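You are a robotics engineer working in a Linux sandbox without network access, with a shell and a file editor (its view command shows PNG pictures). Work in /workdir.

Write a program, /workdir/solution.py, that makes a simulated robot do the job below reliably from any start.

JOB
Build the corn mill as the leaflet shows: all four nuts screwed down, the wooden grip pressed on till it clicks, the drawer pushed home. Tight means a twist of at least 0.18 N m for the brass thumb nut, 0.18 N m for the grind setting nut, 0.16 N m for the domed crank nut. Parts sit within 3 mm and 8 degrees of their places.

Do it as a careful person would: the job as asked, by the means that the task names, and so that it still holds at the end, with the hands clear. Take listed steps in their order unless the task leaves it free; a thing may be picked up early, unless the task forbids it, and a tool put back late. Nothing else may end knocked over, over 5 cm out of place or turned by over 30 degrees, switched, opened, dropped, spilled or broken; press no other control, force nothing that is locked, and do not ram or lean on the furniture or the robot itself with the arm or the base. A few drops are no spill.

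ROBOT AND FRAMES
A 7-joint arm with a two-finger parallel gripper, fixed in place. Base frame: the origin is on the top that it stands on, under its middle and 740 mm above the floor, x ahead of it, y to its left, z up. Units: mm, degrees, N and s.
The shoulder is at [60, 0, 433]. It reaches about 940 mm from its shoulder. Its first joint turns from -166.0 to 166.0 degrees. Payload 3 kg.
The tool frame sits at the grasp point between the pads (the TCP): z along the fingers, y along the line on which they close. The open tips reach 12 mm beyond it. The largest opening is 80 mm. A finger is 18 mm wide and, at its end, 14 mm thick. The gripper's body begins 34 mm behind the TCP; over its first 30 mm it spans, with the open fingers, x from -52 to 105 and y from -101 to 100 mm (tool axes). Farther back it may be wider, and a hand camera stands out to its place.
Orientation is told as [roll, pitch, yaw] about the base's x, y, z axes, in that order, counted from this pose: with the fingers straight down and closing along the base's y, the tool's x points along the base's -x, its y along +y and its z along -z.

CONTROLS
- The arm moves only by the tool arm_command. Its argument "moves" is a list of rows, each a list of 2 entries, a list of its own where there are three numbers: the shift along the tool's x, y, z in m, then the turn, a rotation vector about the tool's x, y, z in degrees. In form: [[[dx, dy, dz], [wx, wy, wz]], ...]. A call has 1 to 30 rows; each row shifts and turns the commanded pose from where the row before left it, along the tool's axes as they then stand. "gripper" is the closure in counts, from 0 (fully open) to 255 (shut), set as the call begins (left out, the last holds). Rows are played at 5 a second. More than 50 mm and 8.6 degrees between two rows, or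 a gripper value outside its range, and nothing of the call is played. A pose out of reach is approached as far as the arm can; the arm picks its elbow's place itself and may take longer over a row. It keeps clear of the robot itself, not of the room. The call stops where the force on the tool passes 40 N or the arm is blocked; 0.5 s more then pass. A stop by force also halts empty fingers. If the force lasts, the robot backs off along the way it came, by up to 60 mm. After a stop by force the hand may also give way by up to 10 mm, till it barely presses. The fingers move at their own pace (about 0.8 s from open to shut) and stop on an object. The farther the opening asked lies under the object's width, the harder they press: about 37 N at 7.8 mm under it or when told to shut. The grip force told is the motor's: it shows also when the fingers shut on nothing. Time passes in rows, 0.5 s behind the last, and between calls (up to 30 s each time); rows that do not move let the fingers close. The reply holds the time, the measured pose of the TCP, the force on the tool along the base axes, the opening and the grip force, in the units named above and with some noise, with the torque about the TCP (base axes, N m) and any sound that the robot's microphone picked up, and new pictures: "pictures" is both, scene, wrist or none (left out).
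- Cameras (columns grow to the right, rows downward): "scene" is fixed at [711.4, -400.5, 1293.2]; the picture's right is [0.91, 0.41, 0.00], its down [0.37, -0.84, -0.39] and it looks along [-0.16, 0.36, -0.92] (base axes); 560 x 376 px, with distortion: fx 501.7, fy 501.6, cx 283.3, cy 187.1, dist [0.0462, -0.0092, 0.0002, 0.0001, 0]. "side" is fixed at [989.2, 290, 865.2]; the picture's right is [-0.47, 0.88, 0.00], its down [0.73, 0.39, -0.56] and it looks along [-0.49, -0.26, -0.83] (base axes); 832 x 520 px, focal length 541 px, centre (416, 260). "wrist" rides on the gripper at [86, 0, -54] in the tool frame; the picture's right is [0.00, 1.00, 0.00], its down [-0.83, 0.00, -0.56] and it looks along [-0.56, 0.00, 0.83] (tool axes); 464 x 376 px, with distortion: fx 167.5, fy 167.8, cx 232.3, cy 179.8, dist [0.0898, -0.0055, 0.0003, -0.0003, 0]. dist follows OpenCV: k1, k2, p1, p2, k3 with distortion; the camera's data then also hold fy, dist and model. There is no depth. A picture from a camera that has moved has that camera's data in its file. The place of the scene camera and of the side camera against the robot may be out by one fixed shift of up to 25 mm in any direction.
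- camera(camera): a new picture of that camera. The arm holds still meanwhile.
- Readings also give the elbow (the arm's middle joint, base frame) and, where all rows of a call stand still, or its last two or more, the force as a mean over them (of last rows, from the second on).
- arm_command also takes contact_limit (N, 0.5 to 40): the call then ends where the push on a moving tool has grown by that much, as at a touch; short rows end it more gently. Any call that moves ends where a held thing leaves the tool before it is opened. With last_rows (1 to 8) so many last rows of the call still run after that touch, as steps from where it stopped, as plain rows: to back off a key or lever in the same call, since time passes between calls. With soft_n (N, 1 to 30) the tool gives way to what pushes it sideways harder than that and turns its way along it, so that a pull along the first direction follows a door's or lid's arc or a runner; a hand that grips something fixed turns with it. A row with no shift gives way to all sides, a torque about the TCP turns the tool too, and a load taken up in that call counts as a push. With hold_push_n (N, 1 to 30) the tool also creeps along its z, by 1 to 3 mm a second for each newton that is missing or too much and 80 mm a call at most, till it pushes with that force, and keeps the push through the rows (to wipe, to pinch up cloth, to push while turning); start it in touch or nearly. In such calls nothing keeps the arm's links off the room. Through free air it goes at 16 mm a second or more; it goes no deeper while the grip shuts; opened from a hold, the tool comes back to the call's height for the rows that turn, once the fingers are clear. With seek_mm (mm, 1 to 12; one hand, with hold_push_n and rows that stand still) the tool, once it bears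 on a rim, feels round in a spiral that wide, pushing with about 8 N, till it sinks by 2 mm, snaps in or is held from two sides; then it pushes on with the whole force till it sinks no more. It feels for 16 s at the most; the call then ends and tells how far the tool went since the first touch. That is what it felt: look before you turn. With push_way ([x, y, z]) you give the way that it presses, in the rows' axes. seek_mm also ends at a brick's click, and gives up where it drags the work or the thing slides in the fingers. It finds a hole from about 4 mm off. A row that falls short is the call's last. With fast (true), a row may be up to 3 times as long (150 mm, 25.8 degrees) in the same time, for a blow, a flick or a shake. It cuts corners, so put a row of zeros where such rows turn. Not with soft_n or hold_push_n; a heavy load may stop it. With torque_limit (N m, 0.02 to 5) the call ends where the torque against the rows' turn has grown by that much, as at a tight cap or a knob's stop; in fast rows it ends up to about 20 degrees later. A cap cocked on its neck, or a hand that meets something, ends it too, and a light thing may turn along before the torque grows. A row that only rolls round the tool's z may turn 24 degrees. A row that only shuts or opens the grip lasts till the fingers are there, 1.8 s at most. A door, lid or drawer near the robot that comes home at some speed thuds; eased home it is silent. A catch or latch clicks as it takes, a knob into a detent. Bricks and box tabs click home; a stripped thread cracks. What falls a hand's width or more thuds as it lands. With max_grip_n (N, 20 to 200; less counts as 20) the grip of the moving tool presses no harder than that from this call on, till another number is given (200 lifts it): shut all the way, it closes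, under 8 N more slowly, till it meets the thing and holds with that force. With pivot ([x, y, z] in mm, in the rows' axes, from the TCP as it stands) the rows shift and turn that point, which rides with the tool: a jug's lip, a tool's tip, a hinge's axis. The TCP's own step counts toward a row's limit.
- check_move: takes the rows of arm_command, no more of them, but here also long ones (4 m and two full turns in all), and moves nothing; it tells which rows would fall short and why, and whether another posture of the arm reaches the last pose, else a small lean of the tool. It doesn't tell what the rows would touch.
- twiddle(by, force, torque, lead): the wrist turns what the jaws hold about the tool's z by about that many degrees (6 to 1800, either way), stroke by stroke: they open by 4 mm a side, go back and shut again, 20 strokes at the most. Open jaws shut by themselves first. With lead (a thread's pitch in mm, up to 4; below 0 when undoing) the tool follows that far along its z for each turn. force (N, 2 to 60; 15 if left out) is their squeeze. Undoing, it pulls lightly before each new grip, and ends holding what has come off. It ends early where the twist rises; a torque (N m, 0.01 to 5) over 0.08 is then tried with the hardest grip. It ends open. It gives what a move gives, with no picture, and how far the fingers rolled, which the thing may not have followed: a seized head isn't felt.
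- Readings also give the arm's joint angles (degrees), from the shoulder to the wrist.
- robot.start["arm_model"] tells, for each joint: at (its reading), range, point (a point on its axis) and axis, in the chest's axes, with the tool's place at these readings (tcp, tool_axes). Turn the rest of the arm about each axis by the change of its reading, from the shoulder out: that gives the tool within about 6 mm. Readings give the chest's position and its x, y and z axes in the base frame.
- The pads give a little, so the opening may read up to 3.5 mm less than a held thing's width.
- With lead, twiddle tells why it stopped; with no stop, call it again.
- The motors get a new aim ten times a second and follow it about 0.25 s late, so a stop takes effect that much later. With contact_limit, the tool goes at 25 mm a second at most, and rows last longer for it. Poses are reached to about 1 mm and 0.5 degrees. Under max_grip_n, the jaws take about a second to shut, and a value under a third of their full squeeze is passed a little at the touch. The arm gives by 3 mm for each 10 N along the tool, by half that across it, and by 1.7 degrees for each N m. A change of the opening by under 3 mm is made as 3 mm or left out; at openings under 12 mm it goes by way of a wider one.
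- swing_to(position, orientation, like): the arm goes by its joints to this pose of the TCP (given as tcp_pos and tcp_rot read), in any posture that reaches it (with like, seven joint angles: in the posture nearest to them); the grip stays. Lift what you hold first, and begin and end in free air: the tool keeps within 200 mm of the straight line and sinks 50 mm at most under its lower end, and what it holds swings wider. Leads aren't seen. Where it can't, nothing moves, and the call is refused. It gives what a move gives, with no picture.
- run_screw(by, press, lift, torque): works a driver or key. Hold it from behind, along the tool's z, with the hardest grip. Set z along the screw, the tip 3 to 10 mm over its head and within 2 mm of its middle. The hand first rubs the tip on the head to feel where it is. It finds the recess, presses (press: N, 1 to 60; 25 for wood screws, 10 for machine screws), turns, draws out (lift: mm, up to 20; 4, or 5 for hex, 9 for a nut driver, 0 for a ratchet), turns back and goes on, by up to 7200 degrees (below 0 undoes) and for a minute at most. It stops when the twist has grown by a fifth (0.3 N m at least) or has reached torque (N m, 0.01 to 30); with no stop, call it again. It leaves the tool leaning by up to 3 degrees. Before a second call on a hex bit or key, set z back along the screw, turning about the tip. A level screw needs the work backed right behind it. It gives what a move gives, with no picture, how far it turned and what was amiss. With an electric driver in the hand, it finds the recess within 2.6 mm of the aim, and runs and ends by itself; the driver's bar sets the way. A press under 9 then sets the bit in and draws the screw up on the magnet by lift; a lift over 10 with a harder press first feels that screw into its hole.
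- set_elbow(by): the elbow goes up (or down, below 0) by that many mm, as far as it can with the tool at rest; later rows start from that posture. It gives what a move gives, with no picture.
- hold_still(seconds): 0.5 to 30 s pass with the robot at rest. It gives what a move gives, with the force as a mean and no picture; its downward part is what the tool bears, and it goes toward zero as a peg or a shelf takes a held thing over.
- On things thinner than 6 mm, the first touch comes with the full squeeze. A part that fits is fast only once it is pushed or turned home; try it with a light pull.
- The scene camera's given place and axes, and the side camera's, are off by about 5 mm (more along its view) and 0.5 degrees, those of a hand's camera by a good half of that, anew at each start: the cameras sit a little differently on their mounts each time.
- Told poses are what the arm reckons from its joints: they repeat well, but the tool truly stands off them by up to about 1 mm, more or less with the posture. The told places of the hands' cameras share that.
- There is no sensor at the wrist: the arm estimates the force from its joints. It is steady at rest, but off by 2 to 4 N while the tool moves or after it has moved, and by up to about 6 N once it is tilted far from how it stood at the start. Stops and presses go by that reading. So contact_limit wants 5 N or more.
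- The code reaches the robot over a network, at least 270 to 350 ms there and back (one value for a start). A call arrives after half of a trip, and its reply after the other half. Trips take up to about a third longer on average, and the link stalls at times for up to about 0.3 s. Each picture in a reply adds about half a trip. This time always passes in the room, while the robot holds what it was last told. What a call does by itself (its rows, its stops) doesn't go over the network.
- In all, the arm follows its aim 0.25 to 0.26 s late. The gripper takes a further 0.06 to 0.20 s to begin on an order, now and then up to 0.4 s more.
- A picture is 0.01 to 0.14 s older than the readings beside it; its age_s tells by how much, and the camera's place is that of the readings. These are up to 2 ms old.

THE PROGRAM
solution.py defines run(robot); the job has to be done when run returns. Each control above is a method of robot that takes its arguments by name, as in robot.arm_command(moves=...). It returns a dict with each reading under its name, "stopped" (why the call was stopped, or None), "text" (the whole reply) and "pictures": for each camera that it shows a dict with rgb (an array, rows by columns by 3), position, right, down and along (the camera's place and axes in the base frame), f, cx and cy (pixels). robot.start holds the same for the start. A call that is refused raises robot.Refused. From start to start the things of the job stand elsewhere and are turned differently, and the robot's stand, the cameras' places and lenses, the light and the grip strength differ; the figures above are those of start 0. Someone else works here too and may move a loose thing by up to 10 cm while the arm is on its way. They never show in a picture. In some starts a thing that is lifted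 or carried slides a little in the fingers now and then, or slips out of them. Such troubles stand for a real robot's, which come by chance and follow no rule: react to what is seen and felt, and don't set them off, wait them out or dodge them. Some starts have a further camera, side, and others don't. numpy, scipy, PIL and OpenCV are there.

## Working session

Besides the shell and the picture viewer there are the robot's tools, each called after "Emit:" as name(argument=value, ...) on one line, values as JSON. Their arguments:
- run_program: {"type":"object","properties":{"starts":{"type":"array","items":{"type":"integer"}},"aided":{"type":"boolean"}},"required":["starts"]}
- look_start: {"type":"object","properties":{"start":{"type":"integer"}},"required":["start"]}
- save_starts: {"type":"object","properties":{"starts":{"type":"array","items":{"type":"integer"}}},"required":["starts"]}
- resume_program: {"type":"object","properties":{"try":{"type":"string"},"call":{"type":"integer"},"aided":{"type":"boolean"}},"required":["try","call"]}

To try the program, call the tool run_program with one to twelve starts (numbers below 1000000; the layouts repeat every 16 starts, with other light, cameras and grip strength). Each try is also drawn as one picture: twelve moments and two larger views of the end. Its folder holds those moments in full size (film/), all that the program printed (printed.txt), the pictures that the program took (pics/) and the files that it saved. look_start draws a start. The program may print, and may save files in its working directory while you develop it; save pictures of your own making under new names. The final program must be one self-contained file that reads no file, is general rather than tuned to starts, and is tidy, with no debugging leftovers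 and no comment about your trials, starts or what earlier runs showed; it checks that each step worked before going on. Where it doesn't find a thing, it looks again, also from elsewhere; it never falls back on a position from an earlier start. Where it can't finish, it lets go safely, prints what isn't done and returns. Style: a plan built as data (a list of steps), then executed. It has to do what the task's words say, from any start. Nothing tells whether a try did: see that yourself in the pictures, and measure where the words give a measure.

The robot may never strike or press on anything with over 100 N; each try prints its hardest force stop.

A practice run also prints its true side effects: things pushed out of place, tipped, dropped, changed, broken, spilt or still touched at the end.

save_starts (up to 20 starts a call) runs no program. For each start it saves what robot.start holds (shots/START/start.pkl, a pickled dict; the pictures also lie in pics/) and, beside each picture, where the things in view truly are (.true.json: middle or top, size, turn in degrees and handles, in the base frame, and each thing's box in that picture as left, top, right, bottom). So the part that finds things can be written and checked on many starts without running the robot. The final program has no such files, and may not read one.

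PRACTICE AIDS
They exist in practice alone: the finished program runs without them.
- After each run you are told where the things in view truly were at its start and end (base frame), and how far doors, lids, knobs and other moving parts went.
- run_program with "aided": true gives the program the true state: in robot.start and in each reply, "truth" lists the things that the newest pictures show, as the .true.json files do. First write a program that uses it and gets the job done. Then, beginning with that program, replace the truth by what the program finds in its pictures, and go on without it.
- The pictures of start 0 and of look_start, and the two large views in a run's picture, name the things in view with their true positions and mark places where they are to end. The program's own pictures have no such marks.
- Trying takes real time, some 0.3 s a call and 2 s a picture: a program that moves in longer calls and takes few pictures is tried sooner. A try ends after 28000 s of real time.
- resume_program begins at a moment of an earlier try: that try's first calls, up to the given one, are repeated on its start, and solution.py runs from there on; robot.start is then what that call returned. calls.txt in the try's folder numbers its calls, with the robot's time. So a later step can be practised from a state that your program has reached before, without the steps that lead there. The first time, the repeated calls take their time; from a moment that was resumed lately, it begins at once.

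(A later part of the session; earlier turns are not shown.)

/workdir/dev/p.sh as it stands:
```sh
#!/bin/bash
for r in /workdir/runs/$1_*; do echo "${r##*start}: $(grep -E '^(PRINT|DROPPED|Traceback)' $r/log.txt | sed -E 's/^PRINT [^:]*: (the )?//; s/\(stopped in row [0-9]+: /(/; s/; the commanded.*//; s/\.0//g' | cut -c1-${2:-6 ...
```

Emit:
run_program(starts=[412,413,414,415,416,417,418,419,420,421,422,423], aided=true)

```text
start 412: the program ran to its end; ended at 831 s after 330 calls; force stops 0; side effects: none; picture: runs/027_start412/film.png
truly, at the start (base frame, mm): corn mill body middle [262.0, -520.0, 96.0], turned 147.0 degrees; meal drawer middle [552.0, -688.0, 31.0], turned 131.0 degrees; burr spring middle [205.0, -327.0, 16.0], turned 132.0 degrees; ring burr middle [488.0, -578.0, 20.0], turned 131.0 degrees; cone burr middle [119.0, -403.0, 35.0], turned 132.0 degrees; mill hopper middle [417.0, -733.0, 35.0], turned 131.0 degrees; mill crank middle [205.0, -229.0, 32.0], turned 132.0 degrees; brass thumb nut middle [158.0, -274.0, 16.0], turned 132.0 degrees; brass thumb nut middle [112.0, -222.0, 16.0], turned 132.0 degrees; grind setting nut middle [80.0, -344.0, 16.0], turned 132.0 degrees; domed crank nut middle [435.0, -624.0, 19.0], turned 131.0 degrees; wooden crank grip middle [33.0, -292.0, 27.0], turned 132.0 degrees; mill crank board middle [132.0, -298.0, 9.0], turned 132.0 degrees
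truly, at the end (base frame, mm): corn mill body middle [262.0, -520.0, 96.0], turned 147.0 degrees; meal drawer middle [271.0, -506.0, 35.0], turned 147.0 degrees; burr spring middle [260.0, -524.0, 88.0], turned 126.0 degrees; ring burr middle [260.0, -522.0, 100.0], turned 26.0 degrees; cone burr middle [119.0, -403.0, 35.0], turned 132.0 degrees; mill hopper middle [417.0, -733.0, 35.0], turned 131.0 degrees; mill crank middle [205.0, -229.0, 32.0], turned 132.0 degrees; brass thumb nut middle [158.0, -274.0, 16.0], turned 132.0 degrees; brass thumb nut middle [112.0, -222.0, 16.0], turned 132.0 degrees; grind setting nut middle [80.0, -344.0, 16.0], turned 132.0 degrees; domed crank nut middle [435.0, -624.0, 19.0], turned 131.0 degrees; wooden crank grip middle [33.0, -292.0, 27.0], turned 132.0 degrees; corn mill leaflet middle [112.0, -713.0, 133.0], turned 127.0 degrees; mill hopper board middle [470.0, -687.0, 7.0], turned 131.0 degrees
Not done: put the ring burr in its socket; put the

start 413: the program ran to its end; ended at 1503 s after 619 calls; force stops 0; side effects: none; picture: runs/027_start413/film.png
truly, at the start (base frame, mm): corn mill body middle [576.0, -117.0, 96.0], turned -164.0 degrees; meal drawer middle [878.0, 22.0, 31.0], turned -176.0 degrees; burr spring middle [389.0, -35.0, 16.0], turned -176.0 degrees; ring burr middle [752.0, 35.0, 20.0], turned -176.0 degrees; cone burr middle [397.0, -150.0, 35.0], turned -176.0 degrees; mill hopper middle [833.0, -114.0, 35.0], turned -176.0 degrees; mill crank middle [310.0, 24.0, 32.0], turned -176.0 degrees; brass thumb nut middle [319.0, -41.0, 16.0], turned -176.0 degrees; brass thumb nut middle [249.0, -46.0, 16.0], turned -176.0 degrees; grind setting nut middle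 [327.0, -145.0, 16.0], turned -176.0 degrees; domed crank nut middle [757.0, -34.0, 19.0], turned -176.0 degrees; wooden crank grip middle [257.0, -151.0, 27.0], turned -176.0 degrees; green hose middle [116.0, -356.0, 12.0]; corn mill leaflet middle [656.0, -335.0, 133.0], turned -177.0 degrees; green hose plug middle [124.0, -217.0, 16.0], turned -72.0 degrees; red hose middle [37.0, -362.0, 12.0]
truly, at the end (base frame, mm): corn mill body middle [576.0, -117.0, 96.0], turned -164.0 degrees; meal drawer middle [572.0, -101.0, 35.0], turned -164.0 degrees; burr spring middle [578.0, -122.0, 88.0], turned -155.0 degrees; ring burr middle [577.0, -122.0, 92.0], turned -164.0 degrees; cone burr middle [577.0, -121.0, 123.0], turned -158.0 degrees; mill hopper middle [578.0, -121.0, 125.0], turned -164.0 degrees; mill crank middle [323.0, 31.0, 22.0], turned 140.0 degrees; brass thumb nut middle [497.0, -144.0, 117.0], turned -175.0 degrees; brass thumb nut middle [657.0, -99.0, 117.0], turned -145.0 degrees; grind setting nut middle [577.0, -121.0, 157.0], turned -178.0 degrees; domed crank nut middle [757.0, -34.0, 19.0], turned -176.0 degrees; wooden crank grip middle [260.0, -145.0, 27.0], turned -176.0 degrees; corn mill leaflet middle [656.0, -335.0, 133.0], turned -177.0 degrees; mill crank board middle [325.0, -71.0, 9.0], turned -176.0 degrees
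Not done: put the crank on the square; set the dom

start 414: the program ran to its end; ended at 3931 s after 1458 calls; force stops 0; side effects: none; picture: runs/027_start414/film.png
truly, at the start (base frame, mm): corn mill body middle [555.0, -104.0, 96.0], turned 180.0 degrees; meal drawer middle [883.0, 20.0, 31.0], turned -180.0 degrees; burr spring middle [374.0, -27.0, 16.0], turned -175.0 degrees; ring burr middle [758.0, 43.0, 20.0], turned -180.0 degrees; cone burr middle [384.0, -142.0, 35.0], turned -175.0 degrees; mill hopper middle [828.0, -112.0, 35.0], turned -180.0 degrees; mill crank middle [296.0, 32.0, 32.0], turned -175.0 degrees; brass thumb nut middle [305.0, -33.0, 16.0], turned -175.0 degrees; brass thumb nut middle [235.0, -38.0, 16.0], turned -175.0 degrees; grind setting nut middle [313.0, -137.0, 16.0], turned -175.0 degrees; domed crank nut middle [758.0, -27.0, 19.0], turned -180.0 degrees; wooden crank grip middle [243.0, -143.0, 27.0], turned -175.0 degrees; mill crank board middle [307.0, -67.0, 9.0], turned -175.0 degrees; corn mill leaflet middle [559.0, -334.0, 133.0], turned -176.0 degrees
truly, at the end (base frame, mm): corn mill body middle [554.0, -103.0, 96.0], turned 179.0 degrees; meal drawer middle [555.0, -87.0, 35.0], turned 179.0 degrees; burr spring middle [554.0, -108.0, 88.0], turned -172.0 degrees; ring burr middle [554.0, -108.0, 92.0], turned 119.0 degrees; cone burr middle [554.0, -108.0, 123.0], turned -179.0 degrees; mill hopper middle [555.0, -108.0, 125.0], turned 179.0 degrees; mill crank middle [554.0, -160.0, 175.0], turned -91.0 degrees; brass thumb nut middle [471.0, -107.0, 117.0], turned 168.0 degrees; brass thumb nut middle [637.0, -109.0, 117.0], turned 47.0 degrees; grind setting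 nut middle [554.0, -108.0, 157.0], turned 82.0 degrees; domed crank nut middle [613.0, -115.0, 121.0], turned -38.0 degrees; wooden crank grip middle [243.0, -143.0, 27.0], turned -175.0 degrees; corn mill leaflet middle [559.0, -334.0, 133.0], turned -176.0 degrees; mill crank board middle [307.0, -67.0, 9.0], turned -175.0 degrees
Not done: set the domed nut on the spindle; screw

start 415: the program ran to its end; ended at 2049 s after 856 calls; force stops 0; side effects: none; picture: runs/027_start415/film.png
truly, at the start (base frame, mm): corn mill body middle [574.0, -208.0, 96.0], turned -175.0 degrees; meal drawer middle [896.0, -93.0, 31.0], turned 177.0 degrees; burr spring middle [395.0, -69.0, 16.0], turned 176.0 degrees; ring burr middle [772.0, -63.0, 20.0], turned 177.0 degrees; cone burr middle [387.0, -184.0, 35.0], turned 176.0 degrees; mill hopper middle [834.0, -221.0, 35.0], turned 177.0 degrees; mill crank middle [326.0, 0.0, 32.0], turned 176.0 degrees; brass thumb nut middle [325.0, -65.0, 16.0], turned 176.0 degrees; brass thumb nut middle [255.0, -60.0, 16.0], turned 176.0 degrees; grind setting nut middle [318.0, -170.0, 16.0], turned 176.0 degrees; domed crank nut middle [768.0, -133.0, 19.0], turned 177.0 degrees; wooden crank grip middle [248.0, -165.0, 27.0], turned 176.0 degrees; mill crank board middle [323.0, -100.0, 9.0], turned 176.0 degrees; corn mill leaflet middle [547.0, -421.0, 133.0], turned 179.0 degrees; mill hopper board middle [837.0, -151.0, 7.0], turned 177.0 degrees
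truly, at the end (base frame, mm): corn mill body middle [574.0, -208.0, 96.0], turned -176.0 degrees; meal drawer middle [573.0, -192.0, 35.0], turned -176.0 degrees; burr spring middle [574.0, -213.0, 88.0], turned 174.0 degrees; ring burr middle [574.0, -213.0, 92.0], turned -176.0 degrees; cone burr middle [573.0, -213.0, 123.0], turned 178.0 degrees; mill hopper middle [575.0, -212.0, 125.0], turned -176.0 degrees; mill crank middle [578.0, -264.0, 182.0], turned -86.0 degrees; brass thumb nut middle [491.0, -219.0, 117.0], turned 165.0 degrees; brass thumb nut middle [657.0, -207.0, 117.0], turned -106.0 degrees; grind setting nut middle [574.0, -213.0, 157.0], turned -172.0 degrees; domed crank nut middle [574.0, -213.0, 189.0], turned 111.0 degrees; wooden crank grip middle [582.0, -317.0, 197.0], turned -3.0 degrees; corn mill leaflet middle [547.0, -421.0, 133.0], turned 179.0 degrees

start 416: the program ran to its end; ended at 3671 s after 1299 calls; force stops 0; side effects: mill crank on the floor; picture: runs/027_start416/film.png
truly, at the start (base frame, mm): corn mill body middle [528.0, -86.0, 96.0], turned -165.0 degrees; meal drawer middle [835.0, 38.0, 31.0], turned -177.0 degrees; burr spring middle [332.0, -8.0, 16.0], turned -176.0 degrees; ring burr middle [709.0, 55.0, 20.0], turned -177.0 degrees; cone burr middle [341.0, -122.0, 35.0], turned -176.0 degrees; mill hopper middle [787.0, -96.0, 35.0], turned -177.0 degrees; mill crank middle [254.0, 51.0, 32.0], turned -176.0 degrees; brass thumb nut middle [262.0, -13.0, 16.0], turned -176.0 degrees; brass thumb nut middle [193.0, -19.0, 16.0], turned -176.0 degrees; grind setting nut middle [271.0, -118.0, 16.0], turned -176.0 degrees; domed crank nut middle [713.0, -15.0, 19.0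], turned -177.0 degrees; wooden crank grip middle [201.0, -123.0, 27.0], turned -176.0 degrees
truly, at the end (base frame, mm): corn mill body middle [528.0, -86.0, 96.0], turned -165.0 degrees; meal drawer middle [525.0, -70.0, 35.0], turned -165.0 degrees; burr spring middle [529.0, -91.0, 88.0], turned -133.0 degrees; ring burr middle [529.0, -91.0, 92.0], turned 134.0 degrees; cone burr middle [529.0, -91.0, 123.0], turned -162.0 degrees; mill hopper middle [530.0, -91.0, 125.0], turned -166.0 degrees; mill crank middle [197.0, 399.0, -726.0], turned -99.0 degrees; brass thumb nut middle [449.0, -112.0, 117.0], turned -169.0 degrees; brass thumb nut middle [610.0, -70.0, 117.0], turned 128.0 degrees; grind setting nut middle [529.0, -91.0, 157.0], turned -146.0 degrees; domed crank nut middle [713.0, -15.0, 19.0], turned -177.0 degrees; wooden crank grip middle [201.0, -123.0, 27.0], turned -176.0 degrees; corn mill leaflet middle [580.0, -315.0, 133.0], turned 180.0 degrees; mill crank board middle [265.0, -48.0, 9.0], turned -176.0 degrees
Not done: put the crank on the square; set the dom

start 417: the program ran to its end; ended at 1335 s after 553 calls; force stops 0; side effects: none; picture: runs/027_start417/film.png
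truly, at the start (base frame, mm): corn mill body middle [603.0, -89.0, 96.0], turned -169.0 degrees; meal drawer middle [919.0, 18.0, 31.0], turned -180.0 degrees; burr spring middle [415.0, 3.0, 16.0], turned -179.0 degrees; ring burr middle [794.0, 40.0, 20.0], turned -180.0 degrees; cone burr middle [418.0, -111.0, 35.0], turned -179.0 degrees; mill hopper middle [864.0, -114.0, 35.0], turned -180.0 degrees; mill crank middle [340.0, 67.0, 32.0], turned -179.0 degrees; brass thumb nut middle [345.0, 2.0, 16.0], turned -179.0 degrees; brass thumb nut middle [275.0, 0.0, 16.0], turned -179.0 degrees; grind setting nut middle [348.0, -103.0, 16.0], turned -179.0 degrees; domed crank nut middle [794.0, -30.0, 19.0], turned -180.0 degrees; wooden crank grip middle [278.0, -105.0, 27.0], turned -179.0 degrees; corn mill leaflet middle [567.0, -315.0, 133.0], turned -178.0 degrees; green hose middle [127.0, -303.0, 12.0]; green hose plug middle [142.0, -165.0, 16.0], turned -75.0 degrees; green hose plug middle [104.0, -166.0, 16.0], turned -98.0 degrees
truly, at the end (base frame, mm): corn mill body middle [602.0, -88.0, 96.0], turned -169.0 degrees; meal drawer middle [600.0, -72.0, 35.0], turned -169.0 degrees; burr spring middle [603.0, -92.0, 88.0], turned -161.0 degrees; ring burr middle [603.0, -93.0, 92.0], turned -169.0 degrees; cone burr middle [602.0, -93.0, 123.0], turned -175.0 degrees; mill hopper middle [603.0, -94.0, 125.0], turned -169.0 degrees; mill crank middle [613.0, -143.0, 182.0], turned -79.0 degrees; brass thumb nut middle [522.0, -109.0, 117.0], turned -180.0 degrees; brass thumb nut middle [685.0, -78.0, 117.0], turned -152.0 degrees; grind setting nut middle [603.0, -93.0, 157.0], turned 167.0 degrees; domed crank nut middle [603.0, -93.0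, 189.0], turned 124.0 degrees; wooden crank grip middle [623.0, -196.0, 197.0], turned -158.0 degrees; corn mill leaflet middle [567.0, -315.0, 133.0], turned -178.0 degrees; mill hopper board middle [864.0, -44.0, 7.0], turned -180.0 degrees

start 418: the program ran to its end; ended at 1850 s after 757 calls; force stops 0; side effects: none; picture: runs/027_start418/film.png
truly, at the start (base frame, mm): corn mill body middle [223.0, -488.0, 96.0], turned 138.0 degrees; meal drawer middle [539.0, -621.0, 31.0], turned 141.0 degrees; burr spring middle [191.0, -274.0, 16.0], turned 133.0 degrees; ring burr middle [457.0, -524.0, 20.0], turned 141.0 degrees; cone burr middle [107.0, -352.0, 35.0], turned 133.0 degrees; mill hopper middle [413.0, -689.0, 35.0], turned 141.0 degrees; mill crank middle [188.0, -175.0, 32.0], turned 133.0 degrees; brass thumb nut middle [143.0, -222.0, 16.0], turned 133.0 degrees; brass thumb nut middle [95.0, -171.0, 16.0], turned 133.0 degrees; grind setting nut middle [66.0, -294.0, 16.0], turned 133.0 degrees; domed crank nut middle [412.0, -579.0, 19.0], turned 141.0 degrees; wooden crank grip middle [19.0, -243.0, 27.0], turned 133.0 degrees; corn mill leaflet middle [88.0, -655.0, 133.0], turned 133.0 degrees; mill crank board middle [118.0, -246.0, 9.0], turned 133.0 degrees
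truly, at the end (base frame, mm): corn mill body middle [223.0, -488.0, 96.0], turned 138.0 degrees; meal drawer middle [234.0, -476.0, 35.0], turned 138.0 degrees; burr spring middle [220.0, -492.0, 88.0], turned 130.0 degrees; ring burr middle [219.0, -491.0, 92.0], turned 138.0 degrees; cone burr middle [219.0, -491.0, 123.0], turned 121.0 degrees; mill hopper middle [220.0, -492.0, 125.0], turned 139.0 degrees; mill crank middle [185.0, -530.0, 182.0], turned -132.0 degrees; brass thumb nut middle [157.0, -436.0, 117.0], turned 105.0 degrees; brass thumb nut middle [281.0, -547.0, 117.0], turned -131.0 degrees; grind setting nut middle [219.0, -491.0, 157.0], turned 99.0 degrees; domed crank nut middle [219.0, -491.0, 189.0], turned 58.0 degrees; wooden crank grip middle [150.0, -569.0, 197.0], turned 137.0 degrees; corn mill leaflet middle [88.0, -655.0, 133.0], turned 133.0 degrees

start 419: the program ran to its end; ended at 2081 s after 846 calls; force stops 0; side effects: none; picture: runs/027_start419/film.png
truly, at the start (base frame, mm): corn mill body middle [211.0, -475.0, 96.0], turned 132.0 degrees; meal drawer middle [547.0, -658.0, 31.0], turned 119.0 degrees; burr spring middle [196.0, -267.0, 16.0], turned 134.0 degrees; ring burr middle [507.0, -537.0, 20.0], turned 119.0 degrees; cone burr middle [113.0, -347.0, 35.0], turned 134.0 degrees; mill hopper middle [405.0, -674.0, 35.0], turned 119.0 degrees; mill crank middle [193.0, -169.0, 32.0], turned 134.0 degrees; brass thumb nut middle [148.0, -217.0, 16.0], turned 134.0 degrees; brass thumb nut middle [100.0, -166.0, 16.0], turned 134.0 degrees; grind setting nut middle [72.0, -289.0, 16.0], turned 134.0 degrees; domed crank nut middle [446.0, -571.0, 19.0], turned 119.0 degrees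; wooden crank grip middle [23.0, -238.0, 27.0], turned 134.0 degrees
truly, at the end (base frame, mm): corn mill body middle [219.0, -475.0, 96.0], turned 129.0 degrees; meal drawer middle [232.0, -465.0, 35.0], turned 129.0 degrees; burr spring middle [216.0, -479.0, 88.0], turned 135.0 degrees; ring burr middle [215.0, -478.0, 92.0], turned 69.0 degrees; cone burr middle [215.0, -478.0, 123.0], turned 143.0 degrees; mill hopper middle [216.0, -479.0, 125.0], turned 129.0 degrees; mill crank middle [176.0, -510.0, 182.0], turned -141.0 degrees; brass thumb nut middle [163.0, -414.0, 117.0], turned 98.0 degrees; brass thumb nut middle [268.0, -543.0, 117.0], turned -139.0 degrees; grind setting nut middle [215.0, -478.0, 157.0], turned 129.0 degrees; domed crank nut middle [215.0, -478.0, 189.0], turned 64.0 degrees; wooden crank grip middle [134.0, -544.0, 197.0], turned 172.0 degrees; corn mill leaflet middle [103.0, -660.0, 133.0], turned 135.0 degrees

start 420: the program ran to its end; ended at 1802 s after 667 calls; force stops 0; side effects: none; picture: runs/027_start420/film.png
truly, at the start (base frame, mm): corn mill body middle [575.0, -123.0, 96.0], turned -175.0 degrees; meal drawer middle [895.0, -41.0, 31.0], turned 177.0 degrees; burr spring middle [389.0, -36.0, 16.0], turned 178.0 degrees; ring burr middle [772.0, -10.0, 20.0], turned 177.0 degrees; cone burr middle [386.0, -150.0, 35.0], turned 178.0 degrees; mill hopper middle [833.0, -169.0, 35.0], turned 177.0 degrees; mill crank middle [318.0, 32.0, 32.0], turned 178.0 degrees; brass thumb nut middle [319.0, -33.0, 16.0], turned 178.0 degrees; brass thumb nut middle [249.0, -31.0, 16.0], turned 178.0 degrees; grind setting nut middle [316.0, -138.0, 16.0], turned 178.0 degrees;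 domed crank nut middle [768.0, -80.0, 19.0], turned 177.0 degrees; wooden crank grip middle [246.0, -136.0, 27.0], turned 178.0 degrees; mill crank board middle [318.0, -68.0, 9.0], turned 178.0 degrees; corn mill leaflet middle [615.0, -380.0, 133.0], turned -179.0 degrees; mill hopper board middle [837.0, -99.0, 7.0], turned 177.0 degrees
truly, at the end (base frame, mm): corn mill body middle [575.0, -123.0, 96.0], turned -175.0 degrees; meal drawer middle [575.0, -106.0, 35.0], turned -175.0 degrees; burr spring middle [439.0, 14.0, 8.0], turned -96.0 degrees; ring burr middle [772.0, -10.0, 20.0], turned 176.0 degrees; cone burr middle [385.0, -150.0, 35.0], turned 178.0 degrees; mill hopper middle [833.0, -169.0, 35.0], turned 177.0 degrees; mill crank middle [317.0, 32.0, 32.0], turned 178.0 degrees; brass thumb nut middle [318.0, -33.0, 16.0], turned 178.0 degrees; brass thumb nut middle [249.0, -31.0, 16.0], turned 178.0 degrees; grind setting nut middle [315.0, -138.0, 16.0], turned 178.0 degrees; domed crank nut middle [768.0, -80.0, 19.0], turned 177.0 degrees; wooden crank grip middle [245.0, -136.0, 27.0], turned 178.0 degrees; corn mill leaflet middle [615.0, -380.0, 133.0], turned -179.0 degrees; mill crank board middle [317.0, -69.0, 9.0], turned 178.0 degrees; mill hopper board middle [837.0, -99.0, 7.0], turned 177.0 degrees
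Not done: put the spring on the spindle; put the r

start 421: the program ran to its end; ended at 1968 s after 783 calls; force stops 2, the hardest at 81 N; side effects: none; picture: runs/027_start421/film.png
truly, at the start (base frame, mm): corn mill body middle [574.0, -125.0, 96.0], turned -177.0 degrees; meal drawer middle [907.0, 13.0, 31.0], turned -177.0 degrees; burr spring middle [412.0, -17.0, 16.0], turned 180.0 degrees; ring burr middle [781.0, 30.0, 20.0], turned -177.0 degrees; cone burr middle [412.0, -132.0, 35.0], turned 180.0 degrees; mill hopper middle [859.0, -121.0, 35.0], turned -177.0 degrees; mill crank middle [339.0, 49.0, 32.0], turned 180.0 degrees; brass thumb nut middle [342.0, -16.0, 16.0], turned 180.0 degrees; brass thumb nut middle [272.0, -16.0, 16.0], turned 180.0 degrees; grind setting nut middle [342.0, -121.0, 16.0], turned 180.0 degrees; domed crank nut middle [785.0, -40.0, 19.0], turned -177.0 degrees; wooden crank grip middle [272.0, -121.0, 27.0], turned 180.0 degrees; mill crank board middle [342.0, -51.0, 9.0], turned 180.0 degrees
truly, at the end (base frame, mm): corn mill body middle [574.0, -125.0, 96.0], turned -177.0 degrees; meal drawer middle [574.0, -108.0, 35.0], turned -177.0 degrees; burr spring middle [574.0, -129.0, 88.0], turned -148.0 degrees; ring burr middle [574.0, -130.0, 92.0], turned -176.0 degrees; cone burr middle [574.0, -129.0, 123.0], turned 178.0 degrees; mill hopper middle [575.0, -130.0, 125.0], turned -177.0 degrees; mill crank middle [578.0, -181.0, 182.0], turned -86.0 degrees; brass thumb nut middle [491.0, -134.0, 117.0], turned 159.0 degrees; brass thumb nut middle [657.0, -125.0, 117.0], turned 167.0 degrees; grind setting nut middle [574.0, -130.0, 157.0], turned 135.0 degrees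; domed crank nut middle [574.0, -130.0, 189.0], turned 132.0 degrees; wooden crank grip middle [581.0, -234.0, 197.0], turned -172.0 degrees; corn mill leaflet middle [549.0, -349.0, 133.0], turned 180.0 degrees

start 422: the program ran to its end; ended at 2748 s after 1005 calls; force stops 0; side effects: mill crown on the floor; picture: runs/027_start422/film.png
truly, at the start (base frame, mm): corn mill body middle [583.0, -113.0, 96.0], turned -174.0 degrees; meal drawer middle [896.0, 13.0, 31.0], turned -180.0 degrees; burr spring middle [397.0, -17.0, 16.0], turned -180.0 degrees; ring burr middle [771.0, 36.0, 20.0], turned -180.0 degrees; cone burr middle [397.0, -132.0, 35.0], turned -180.0 degrees; mill hopper middle [842.0, -119.0, 35.0], turned -180.0 degrees; mill crank middle [323.0, 48.0, 32.0], turned -180.0 degrees; brass thumb nut middle [327.0, -17.0, 16.0], turned -180.0 degrees; brass thumb nut middle [257.0, -18.0, 16.0], turned -180.0 degrees; grind setting nut middle [327.0, -122.0, 16.0], turned -180.0 degrees; domed crank nut middle [772.0, -34.0, 19.0], turned -180.0 degrees; wooden crank grip middle [257.0, -123.0, 27.0], turned -180.0 degrees; mill crank board middle [327.0, -52.0, 9.0], turned -180.0 degrees; corn mill leaflet middle [544.0, -363.0, 133.0], turned -176.0 degrees
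truly, at the end (base frame, mm): corn mill body middle [585.0, -110.0, 96.0], turned -174.0 degrees; meal drawer middle [583.0, -94.0, 35.0], turned -174.0 degrees; burr spring middle [586.0, -114.0, 88.0], turned -168.0 degrees; ring burr middle [585.0, -115.0, 92.0], turned 126.0 degrees; cone burr middle [585.0, -115.0, 123.0], turned -175.0 degrees; mill hopper middle [586.0, -115.0, 125.0], turned -174.0 degrees; mill crank middle [591.0, -168.0, 175.0], turned -84.0 degrees; brass thumb nut middle [503.0, -125.0, 117.0], turned 167.0 degrees; brass thumb nut middle [668.0, -106.0, 117.0], turned -160.0 degrees; grind setting nut middle [585.0, -115.0, 157.0], turned 165.0 degrees; domed crank nut middle [1191.0, -174.0, -728.0], turned -38.0 degrees; wooden crank grip middle [257.0, -123.0, 27.0], turned -180.0 degrees; corn mill leaflet middle [545.0, -363.0, 133.0], turned -176.0 degrees; mill crank board middle [327.0, -52.0, 9.0], turned -180.0 degrees; mill hopper board middle [842.0, -49.0, 7.0], turned -180.0 degrees
Not done: set the domed nut on the spindle; screw

start 423: the program ran to its end; ended at 1260 s after 521 calls; force stops 2, the hardest at 181 N; side effects: none; picture: runs/027_start423/film.png
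truly, at the start (base frame, mm): corn mill body middle [589.0, -146.0, 96.0], turned -178.0 degrees; meal drawer middle [918.0, -19.0, 31.0], turned 176.0 degrees; burr spring middle [412.0, -26.0, 16.0], turned 179.0 degrees; ring burr middle [795.0, 13.0, 20.0], turned 176.0 degrees; cone burr middle [410.0, -140.0, 35.0], turned 179.0 degrees; mill hopper middle [854.0, -146.0, 35.0], turned 176.0 degrees; mill crank middle [340.0, 41.0, 32.0], turned 179.0 degrees; brass thumb nut middle [342.0, -24.0, 16.0], turned 179.0 degrees; brass thumb nut middle [272.0, -22.0, 16.0], turned 179.0 degrees; grind setting nut middle [340.0, -129.0, 16.0], turned 179.0 degrees; domed crank nut middle [790.0, -57.0, 19.0], turned 176.0 degrees; wooden crank grip middle [270.0, -127.0, 27.0], turned 179.0 degrees; mill crank board middle [342.0, -59.0, 9.0], turned 179.0 degrees; mill hopper board middle [859.0, -76.0, 7.0], turned 176.0 degrees
truly, at the end (base frame, mm): corn mill body middle [589.0, -146.0, 96.0], turned -178.0 degrees; meal drawer middle [589.0, -130.0, 35.0], turned -178.0 degrees; burr spring middle [589.0, -151.0, 88.0], turned -174.0 degrees; ring burr middle [589.0, -151.0, 92.0], turned 122.0 degrees; cone burr middle [589.0, -151.0, 123.0], turned -6.0 degrees; mill hopper middle [590.0, -150.0, 125.0], turned -178.0 degrees; mill crank middle [340.0, 41.0, 32.0], turned 179.0 degrees; brass thumb nut middle [506.0, -154.0, 117.0], turned 165.0 degrees; brass thumb nut middle [276.0, -14.0, 16.0], turned 166.0 degrees; grind setting nut middle [340.0, -129.0, 16.0], turned 179.0 degrees; domed crank nut middle [790.0, -57.0, 19.0], turned 176.0 degrees; wooden crank grip middle [270.0, -127.0, 27.0], turned 179.0 degrees; corn mill leaflet middle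 [631.0, -376.0, 133.0], turned -178.0 degrees; mill crank board middle [342.0, -59.0, 9.0], turned 179.0 degrees
Not done: set the second thumb nut on its stud; sc
```

```bash
cd /workdir
sed -i 's/\^(PRINT|DROPPED|Traceback)/^(PRINT|DROPPED|SHIFTED|Traceback)/' dev/p.sh; dev/p.sh 027 52; grep -h "^mill anew" runs/027*/log.txt | cut -c1-140
```

```text
mill anew [0.25,0.74,0.74,0.32,0.42,0.43,0.43] [-1.9,-25.6,0.0,0.0,0.0,7.4] TRUE(old)[-0.8,0.2,0.0] y0
mill anew [0.38,0.69,0.69,0.38,0.4,0.38,0.2] [-8.6,-8.7,0.0,0.0,0.0,-0.6] TRUE[1.2,0.3,0.0] y0
mill anew [0.37,0.52,0.53,0.36,0.36,0.17,0.19] [23.1,-4.8,0.0,0.0,0.0,0.2] TRUE[0.7,-0.7,0.0] y-0
mill anew [0.23,0.69,0.68,0.17,0.18,0.21,0.21] [-52.2,4.6,0.0,0.0,0.0,4.7] TRUE[-0.5,0.2,0.0] y-0
mill anew [0.6,0.66,0.65,0.47,0.41,0.24,0.19] [-5.9,-6.1,0.0,0.0,0.0,-3.1] TRUE[-0.7,0.4,0.0] y0
mill anew [0.25,0.72,0.45,0.72,0.45,0.28,0.41] [45.5,10.0,0.0,0.0,0.0,1.4] TRUE[0.7,-1.7,0.0] y0bash: dev/p.sh: Permission denied
```

```bash
cd /workdir && bash dev/p.sh 027 50; cat dev/k.sh; grep -B7 -A3 "force on the tool\|passed 40\|by force" runs/027_start423/log.txt | grep -v landed | cut -c1-190 | head -40
```

```text
412: spring is no longer where it was|DROPPED ring burr 3 9 [379,-549,122]|ring burr slipped out|ring burr does not sit on its seat|5 ring burr lies where the hand cannot get at it|put the ring burr in its socket; put the cone burr|
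413: DROPPED spring 0 8 [422,-47,78]|spring slipped out|cone burr is no longer where it was|crank slipped out|6 crank did not come between the jaws|put the crank on the square; set the domed nut on |
414: spring is no longer where it was|thumb nut slipped out|DROPPED grind nut 2 9 [433,-137,137]|grind nut slipped out|SHIFTED 14 [-24.6,-0.5,0] yaw -0.2 lean 0|domed nut does not sit on its seat|domed nut did not come between the jaws|domed nut is no longer where it was|domed nut did not come between the jaws|domed nut lies where the hand cannot get at it|2 domed nut is no longer where it was|set the domed nut on the spindle; screw the domed |
415: DROPPED drawer 1 10 [812,-30,83]|drawer slipped out|DROPPED ring burr 4 9 [640,-157,162]|2 ring burr slipped out|SHIFTED 4 [4.9,25.4,0] yaw -7.4 lean 0|mill is no longer where it was|ring burr does not sit on its seat|ring burr slipped out|DROPPED thumb nut 8 13 [569,-168,202]|thumb nut slipped out|wooden grip slipped out|
416: spring is no longer where it was|DROPPED crank 2 16 [376,52,84]|crank slipped out|3 crank lies where the hand cannot get at it|3 crank is no longer where it was|put the crank on the square; set the domed nut on |
417: SHIFTED 17 [9.5,9.6,0] yaw 0.7 lean 0|mill is no longer where it was|
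418: spring is no longer where it was|DROPPED hopper 2 10 [339,-626,141]|hopper slipped out|SHIFTED 15 [-22.2,5.6,0] yaw -0.3 lean 0|fingers met something on the way to the domed nut|DROPPED wooden grip 3 11 [72,-431,80]|wooden grip slipped out|
419: DROPPED grind nut 2 9 [121,-377,137]|grind nut slipped out|SHIFTED 11 [51,-8.6,0] yaw -4.6 lean 0|mill is no longer where it was|DROPPED crank 12 15 [212,-471,209]|crank does not sit on its seat|crank slipped out|crank does not sit on its seat|
420: DROPPED drawer 4 10 [706,70,103]|drawer slipped out|DROPPED spring 3 8 [505,-86,159]|spring slipped out|2 spring did not come between the jaws|spring is no longer where it was|spring slipped out|spring did not come between the jaws|spring is no longer where it was|put the spring on the spindle; put the ring burr i|
421: DROPPED ring burr 2 12 [695,-12,91]|ring burr slipped out|thumb nut is no longer where it was|DROPPED grind nut 3 9 [483,-134,141]|grind nut slipped out|SHIFTED 17 [-45.1,-8.9,0] yaw -1.3 lean 0|mill is no longer where it was|2 wooden grip did not get there|
422: DROPPED spring 0 8 [429,-30,87]|spring slipped out|DROPPED hopper 5 10 [670,-122,208]|hopper does not sit on its seat|DROPPED domed nut 4 8 [633,-101,186]|domed nut does not sit on its seat|domed nut is no longer where it was|domed nut lies otherwise than it seemed to|domed nut is no longer where it was|2 domed nut did not come between the jaws|domed nut is no longer where it was|set the domed nut on the spindle; screw the domed |
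423: drawer slipped out|ring burr slipped out|cone burr does not sit on its seat|thumb nut slipped out|SHIFTED 9 [31.2,1.1,0] yaw -0.1 lean 0|mill is no longer where it was|thumb nut did not get there|mill is no longer where it was|thumb nut did not get there|2 mill is no longer where it was|set the second thumb nut on its stud; screw the se|
#!/bin/bash
# k.sh run step [width] : key lines of one step
awk -v s="== $2 " '/^== /{p=index($0,s)==1} p' /workdir/runs/$1/log.txt | grep -E '^(make out|rummage|hold|sight|held|in hand|slid|lower|seat|PRINT|DROPPED|mill anew|     > stopped)|contact_limit|gripper=255|seek' | sed -E 's/np.float64//g; s/; the commanded pose.*//; s/the force on the tool changed by as much as was asked/contact/; s/\.0([],) ])/\1/g; s/ M-?[0-9.]+ / /; s/ j7 .*//; s/^PRINT [^:]*:/PRINT/; s/ t[0-9]+ / /' | cut -c1-${3:-150}
#252 arm8  t564 p[506.1,-153.0,184.7] r[-0.5,14.4,31.9] F[0.5,2.5,-0.8] M0.27 w25.2 g35.4 j7 -30 ez709
#253 camera camera=wrist
in hand 0.81 [-0.0,0.1,-0.5,-0.0,0.0,0.0] TRUE[0.2,0.4,0.4] TRUE[0.3,0.3,0.9]
sight mill 0.62 0.73 [-0.3,-0.4,0.0,0.0,0.0,-0.0] TRUE[0.6,-0.6,0.0] y-0
#254 arm2  t566 p[504.7,-153.2,184.6] r[-0.5,14.4,31.9] F[2.3,2.4,-0.7] M0.29 w25.2 g34.9 j7 -30 ez709
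#255 arm27 contact_limit=6 t573 p[505.6,-153.7,131.3] r[0.0,14.4,32.1] F[1.9,3.2,0.3] M0.01 w25.2 g35.4 j7 -26 ez681
     > stopped in row 27: the force on the tool changed by as much as was asked; the commanded pose now lies on the row's line,as far along as the tool got
lower [83.3,0.3,114.7] yaw -180.0 lean 0.4 TRUE[0.8,-0.2,0.3]
#256 arm1 gripper=134 t574 p[505.5,-153.7,131.2] r[0.0,14.4,32.1] F[1.0,2.7,0.7] M0.03 w38.2 g0.0 j7 -26 ez681
#257 arm4  t576 p[520.0,-143.6,198.8] r[-0.1,14.7,32.1] F[2.4,2.8,0.2] M0.07 w38.2 g0.0 j7 -30 ez710
--
sight mill 0.3 0.08 [-0.3,1.4,0.0,0.0,0.0,0.0] TRUE[31.1,3.2,0.0] y0
PRINT set the second thumb nut on its stud: the mill is no longer where it was
#356 arm3  t816 p[672.0,-147.4,171.3] r[0.0,14.5,32.1] F[1.1,1.9,-1.1] M0.05 w24.7 g34.8 j7 -66 ez557
#357 arm14  t820 p[275.4,-22.9,82.8] r[-0.1,14.7,1.9] F[2.4,1.7,-0.5] M0.23 w24.6 g35.1 j7 -62 ez658
#358 arm3  t821 p[276.0,-22.3,43.3] r[0.3,14.8,2.0] F[1.9,2.0,-0.8] M0.16 w24.6 g35.2 j7 -70 ez611
#359 arm10 contact_limit=6 t824 p[276.2,-21.8,27.2] r[0.1,14.8,1.8] F[2.4,2.0,-0.7] M0.1 w24.6 g35.5 j7 -72 ez594
     > stopped in row 10: the force on the tool changed by as much as was asked; the commanded pose now lies on the row's line,as far along as the tool got
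#360 arm1 gripper=134 t825 p[276.2,-21.8,27.2] r[0.1,14.7,1.8] F[2.2,1.9,-0.3] M0.11 w37.6 g0.0 j7 -72 ez594
#361 arm4  t827 p[294.0,-21.2,95.7] r[0.2,14.7,1.8] F[3.1,2.5,-2.4] M0.27 w37.6 g0.0 j7 -57 ez669
--
make out thumb nut 1.43 col 0.81 [275.6,-20.6,7.7] yaw 40.2 lean 0.0 TRUE[1.4,0.6,0.3]
#381 arm10 contact_limit=8 t890 p[275.2,-20.4,23.2] r[-0.2,15.2,0.8] F[3.9,3.1,1.1] M0.35 w37.7 g0.1 j7 -71 ez622
#382 arm1 gripper=255 t892 p[275.3,-20.4,23.2] r[-0.1,15.2,0.8] F[3.7,3.2,1.5] M0.35 w24.7 g34.8 j7 -71 ez622
held 24.7 [-0.0,0.0,0.1,0.1,0.2,0.2]
#383 arm4  t893 p[274.8,-20.6,41.1] r[-0.1,15.2,0.7] F[2.2,2.6,-2.2] M0.14 w24.7 g35.3 j7 -64 ez643
#384 arm5  t895 p[293.3,-19.8,90.8] r[-0.1,15.2,0.8] F[1.4,1.6,-2.1] M-0.08 w24.7 g34.6 j7 -42 ez695
#385 arm14  t898 p[588.4,-123.1,202.6] r[0.1,15.2,26.4] F[3.5,2.4,-0.5] M0.1 w24.7 g34.9 j7 -49 ez663
     > stopped in row 12: the force on the tool passed its limit at 181 N (the readings are from after the stop); the commanded pose is now the measured one
PRINT set the second thumb nut on its stud: the thumb nut did not get there
#386 arm3  t900 p[588.2,-122.8,202.6] r[0.1,15.2,26.4] F[4.1,1.8,-0.4] M0.11 w24.7 g34.9 j7 -49 ez664
#387 arm12  t903 p[274.6,-20.5,82.1] r[0.2,15.4,1.0] F[3.0,2.6,-1.0] M0.21 w24.7 g34.5 j7 -48 ez689
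--
make out thumb nut 1.44 col 0.81 [275.7,-17.8,7.7] yaw 100.3 lean 0.0 TRUE[1.3,0.8,0.3]
#443 arm9 contact_limit=8 t1060 p[275.1,-17.7,23.4] r[0.2,14.7,-0.8] F[2.5,0.0,0.2] M-0.11 w38.2 g0.1 j7 -73 ez623
#444 arm1 gripper=255 t1061 p[275.1,-17.7,23.4] r[0.2,14.7,-0.8] F[2.1,-0.5,-0.3] M-0.15 w24.7 g35.1 j7 -73 ez623
held 24.7 [0.2,0.1,-0.2,-0.3,0.2,0.0]
#445 arm4  t1063 p[275.1,-17.4,41.4] r[0.2,14.7,-0.8] F[2.4,1.7,-1.0] M0.09 w24.7 g34.4 j7 -65 ez644
#446 arm5  t1064 p[293.3,-18.1,90.9] r[0.3,14.7,-0.8] F[2.0,2.6,-2.7] M0.18 w24.7 g35.3 j7 -42 ez696
#447 arm14  t1068 p[588.4,-120.9,202.8] r[0.4,14.5,26.4] F[1.3,3.1,0.5] M0.15 w24.7 g34.9 j7 -48 ez666
```

```bash
cd /workdir && bash dev/k.sh 027_start413 13 130 | grep -v "^sight mill" | sed -n 1,34p; cat src/g_hold.py
```

```text
make out crank 1.41 col 0.41 [361.5,27.2,16.8] yaw -175.7 lean 0 TRUE[-0.3,0.4,1.2] y-0
hold 14 0 37 [279,5,33,-1,0,15] 0 to [544,-15,184,121,-13,-8] [0,0,168] yaw 90 lean 0.0
sight crank 0.77 [-0.1,-0.5,0,0,0,0.1] TRUE[-0.3,-0.1,1.2] y-0 0.76
sight crank 0.75 [0.2,0,0,0,0,-0] TRUE[-0.2,-0.1,1.2] y-0 0.75
#464 arm9 contact_limit=8 p[337.8,25.5,32.5] r[-0.1,15,4.7] F[-0.5,1.3,0.3] w25.8 g0.1
#465 arm1 gripper=255 p[337.8,25.5,32.6] r[-0.1,15,4.7] F[-0.8,1.4,0.2] w13.7 g31
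held 13.7 [0.4,-0,0.2,-0.1,-0,-0.3]
     > stopped in row 4: the held thing left the tool
PRINT the crank slipped out
make out crank 1.44 col 0.42 [358.6,-7.2,7.1] yaw 139.6 lean 0 TRUE[-0.9,-0.5,0.9] y-1
hold 11 0 39 [280,2,23,-42,10,11] 0 to [544,-15,184,121,-13,-8] [0,0,168] yaw 90 lean 0.0
sight crank 0.75 [0.5,-0.3,0,0,0,-0] TRUE[-0.7,-1.1,0.9] y-1 0.76
sight crank 0.74 [0.1,0,0,0,0,-0] TRUE[-0.6,-1.1,0.9] y-1 0.76
#488 arm9 contact_limit=8 p[342.1,6.7,32.3] r[0.1,14.9,-40.2] F[-0.6,0,1] w26.2 g0.1
     > stopped in row 8: contact
#489 arm1 gripper=255 p[341.3,7.6,32.1] r[0,14.9,-40.1] F[-1.3,0.4,0.1] w0 g22.5
PRINT the crank did not come between the jaws
#492 arm14 contact_limit=15 p[355.6,-4.2,99.8] r[0,14.9,-40.2] F[0.1,0.8,0.4] w25.8 g0
make out crank 1.43 col 0.42 [359.4,-5.9,7] yaw 139.7 lean 0 TRUE[-0.6,-0.8,1] y-1
hold 11 0 119 [281,2,23,-42,10,11] 0 to [544,-15,184,121,-13,-8] [0,0,168] yaw 90 lean 0.0
sight crank 0.77 [0.3,-0.2,0,0,0,-0.1] TRUE[-0.5,-1.1,1] y-1 0.76
sight crank 0.74 [0,0.1,0,0,0,-0] TRUE[-0.4,-1.1,1] y-1 0.74
#512 arm10 contact_limit=8 p[343.3,8.5,32.2] r[-0.2,15,-40.3] F[-0.1,0.8,0.5] w26.2 g0.1
     > stopped in row 9: contact
#513 arm1 gripper=255 p[343.3,8.5,32.2] r[-0.2,15,-40.3] F[0,1.1,-1] w0 g24.2
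PRINT the crank did not come between the jaws
#516 arm14 contact_limit=15 p[356.4,-2.9,99.7] r[-0.2,15,-40.8] F[-0.5,0.5,-1.2] w25.8 g0.2
make out crank 1.4 col 0.46 [360.1,-4.5,6.8] yaw 139.9 lean 0 TRUE[0.2,-0.5,1.2] y0
hold 11 0 199 [282,2,23,-42,10,11] 0 to [544,-15,184,121,-13,-8] [0,0,168] yaw 90 lean 0.0
sight crank 0.76 [0.1,-0,0,0,0,-0.1] TRUE[0.2,-0.6,1.2] y0 0.75
sight crank 0.66 [0,-0,0,0,0,-0] TRUE[0.2,-0.6,1.2] y0 0.75
#536 arm10 contact_limit=8 p[343.8,10.2,32.1] r[0.1,15.1,-40.4] F[-0.5,0.1,0.9] w25.8 g0.4
     > stopped in row 8: contact
#537 arm1 gripper=255 p[343.8,10.2,32] r[0.1,15.1,-40.4] F[-0.3,-0.2,0.1] w0 g24.1


# ---------------------------------------------------------------- ways to hold the parts

PITCHES = (0, 15, -15, 30, -30, 42, 52)
CARRY_HEIGHT = 66.0  # clears all that stands loose on the table
LEEWAY = 16.0
STAND_OFF = 70.0


@dataclass(frozen=True, eq=False)
class Hold:
    tool: np.ndarray  # the tool's pose in the part's frame
    width: float  # what the jaws read when they hold it
    cant: float = 0.0  # how far the hand leans across a wall, which the part follows as the jaws shut
    margin: float = 3.0  # how much room the hand leaves round itself
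    give: float = 3.0  # how far the jaws' reading may be off the width

    @property
    def opening(self):
        return round(self.width + 7 + 2 * self.margin)

    def grasp(self, place):
        return place @ self.tool @ pose(roll=self.cant)


def holds_across(width, height, x=0.0, yaws=range(0, 360, 30)):
    """Holds that take a part between the jaws, with the finger tips just above its foot at the lowest."""
    def lowest(pitch):
        return 1.5 + 12.5 * np.cos(np.radians(pitch)) + 9.5 * np.sin(np.radians(abs(pitch)))
    return [Hold(hand((x, 0, max(height, lowest(pitch))), yaw, pitch), width) for yaw in yaws for pitch in PITCHES]


HOLDS = {
    DRAWER: [Hold(hand((side * 41.2, 20, 39), 90), 4.5, cant)
             for side in (-1, 1) for cant in (0, -8, 8, -14, 14, -20, 20, -28, 28)],
    SPRING: holds_across(17, 0),
    RING: holds_across(52, 24, yaws=range(30, 360, 60)),
    CONE: holds_across(17, 52),
    HOPPER: [Hold(pose(yaw=turn) @ hand((44.6, 0, 43), yaw, pitch), 3.0)
             for turn in range(0, 360, 30) for yaw in (90, 270) for pitch in (0, -25, 25)],
    THUMB_NUT: holds_across(24.5, 16),
    GRIND_NUT: holds_across(40, 0),
    CRANK: holds_across(13.5, 0, 24, (0, 180)),
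    DOMED_NUT: holds_across(23, 0),
    GRIP: holds_across(27.5, 28),
}
WAIST_HEIGHTS = {SPRING: 8, CONE: 42, THUMB_NUT: 11, GRIND_NUT: 9.5, DOMED_NUT: 10, GRIP: 25}
CORES = {kind: [(0, 0, height)] for kind, height in WAIST_HEIGHTS.items()} | {
    RING: [(0, 0, 12)], CONE: [(0, 0, 25), (0, 0, 45)], CRANK: [(x, 0, 5.4) for x in range(0, 105, 26)]}
SLANTS = np.array([hand((0, 0, 0), 0, pitch, roll) for pitch in range(-48, 61, 3) for roll in (0, -14, 14, -28, 28)])


def waists(part):
    """Frames in a part along whose y axis the jaws can shut on it, with its widths there."""
    if part.kind is RING:
        return [(pose(z=12, yaw=yaw), 52 if yaw % 60 else 59) for yaw in range(0, 360, 30)]
    if part.kind is CRANK:
        return [(pose(x, 0, 5.4, roll=roll), 8 if roll % 180 else 13.5)
                for x in (50, 30, 75) for roll in range(0, 360, 90)]
    level = np.degrees(np.arctan2(part.place[2, 1], part.place[2, 0]))
    return [(pose(z=WAIST_HEIGHTS[part.kind], yaw=level + yaw), HOLDS[part.kind][0].width)
            for yaw in range(0, 360, 15) if part.kind in WAIST_HEIGHTS]


def most_upright(kind, hold):
    """How the hand sets a part down as upright as the floor lets it, as (cost, the tool's pose over the floor)."""
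    ups, held = SLANTS[:, 2, :3], inverse(hold.tool)
    palm, tips, foot = (-(points @ ups.T).min(axis=0) for points in
                        (PALM.corners, fingers(hold.opening).corners, apply(held, kind.shape.corners)))
    heights = np.max([palm + 3.1, tips + 1, foot], axis=0)
    cosines = np.abs(ups @ held[:3, 2]) if kind.two_faced else ups @ held[:3, 2]
    leans, tilts = np.degrees(np.arccos(np.clip([cosines, -ups[:, 2]], -1, 1)))
    costs = 6 * np.maximum(leans, 5) + tilts + (heights - foot) ** 2
    return costs.min(), raised(SLANTS[costs.argmin()], heights[costs.argmin()])


def off_floor(tool, width, part):
    """The tool's pose, raised as far as the open fingers need to clear what the part lies on."""
    tips = apply(tool, fingers(round(width + 13)).corners)[:, 2].min()
    return raised(tool, max(part.kind.foot(part.place) + 2 - tips, 0))


def tip_holds(part):
    """(cost, hold, pose over the floor) triples that take a part with the finger tips and stand it up."""
    for (frame, width), pitch in product(waists(part), range(0, 360, 4)):
        tool = backed(part.place @ frame @ pose(pitch=pitch), 5)
        if tilt(tool) < 58 and abs(tool[2, 1]) < 0.45:
            hold = Hold(inverse(part.place) @ off_floor(tool, width, part), width)
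            cost, slant = most_upright(part.kind, hold)
            yield cost + strain(tool), hold, slant


def rough_holds(part):
    """Triples like those of tip_holds that only get a part out of a tight corner, as it lies and from any side."""
    points = apply(part.place, part.kind.shape.cloud)
    for centre, yaw, aside in product(apply(part.place, CORES[part.kind]), range(0, 360, 10), (0, -6, 6)):
        frame = pose(*centre, yaw) @ pose(x=aside)
        local = apply(inverse(frame), points)
        span = local[np.abs(local[:, 0]) < 12, 1]
        width, middle = np.ptp(span), (span.min() + span.max()) / 2
        for pitch in range(-24, 57, 8) if width < HOLDS[part.kind][0].width + 14 else ():
            tool = off_floor(backed(frame @ hand((0, middle, 0), 0, pitch), 7), width, part)
            hold = Hold(inverse(part.place) @ tool, width, margin=0.5, give=width - 5)
            slant = pose(*-centre[:2], -part.kind.foot(part.place)) @ tool
            yield 4 * abs(aside) + 2 * width + strain(tool), hold, slant


def way_out(tool, opening, points, direction, margin=3.0):
    """How far the hand must go in that direction to be clear of the points."""
    return max(PALM.way_out(tool, points, direction, margin),
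               fingers(opening).way_out(tool, points, direction, margin / 3))


def can_enter(tool, opening, points, margin=3.0):
    """Whether the hand can come down to its stand-off, and go in from there."""
    return (apply(tool, PALM.corners)[:, 2].min() > BOARD + margin
            and way_out(tool, opening, points, -tool[:3, 2], margin) == 0
            and way_out(backed(tool, STAND_OFF), opening, points, UP) == 0)


def hand_bodies(tool, opening):
    return [(PALM, tool), (fingers(opening), tool)]


def rise_over(bodies, points):
    """How far the bodies must rise to clear the points with leeway."""
    return max(shape.way_out(place, points, UP, LEEWAY) for shape, place in bodies)


def carry_path(start, end, opening, kind, held, points):
    """The way that takes a held part from one pose to just over another, no higher than it need be."""
    path, heights = [start, *arc_path(start, end, 10, 2.5)], []
    for tool in path:
        tool = raised(tool, CARRY_HEIGHT - kind.foot(tool @ held))
        heights.append(tool[2, 3] + rise_over([*hand_bodies(tool, opening), (kind.shape, tool @ held)], points))
    heights[0] = max(heights[0], start[2, 3])
    heights = np.minimum(np.maximum.accumulate(heights), np.maximum.accumulate(heights[::-1])[::-1])
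    apart = np.abs(np.subtract.outer(*2 * [np.arange(len(path))]))
    heights = (heights - 20 * np.maximum(apart - 1, 0)).max(axis=1)
    path = [raised(tool, height - tool[2, 3]) for tool, height in zip(path, heights)]
    return line_path(start, path[0], 40) + thinned(path)


def thinned(path):
    """The poses of a fine path that make long rows."""
    kept = path[:1]
    for tool, following in zip(path, path[1:]):
        step = untwist(inverse(kept[-1]) @ following)
        if np.linalg.norm(step[:3]) > 46 or np.linalg.norm(step[3:]) > 8:
            kept.append(tool)
    return kept[1:] + path[-1:]
```

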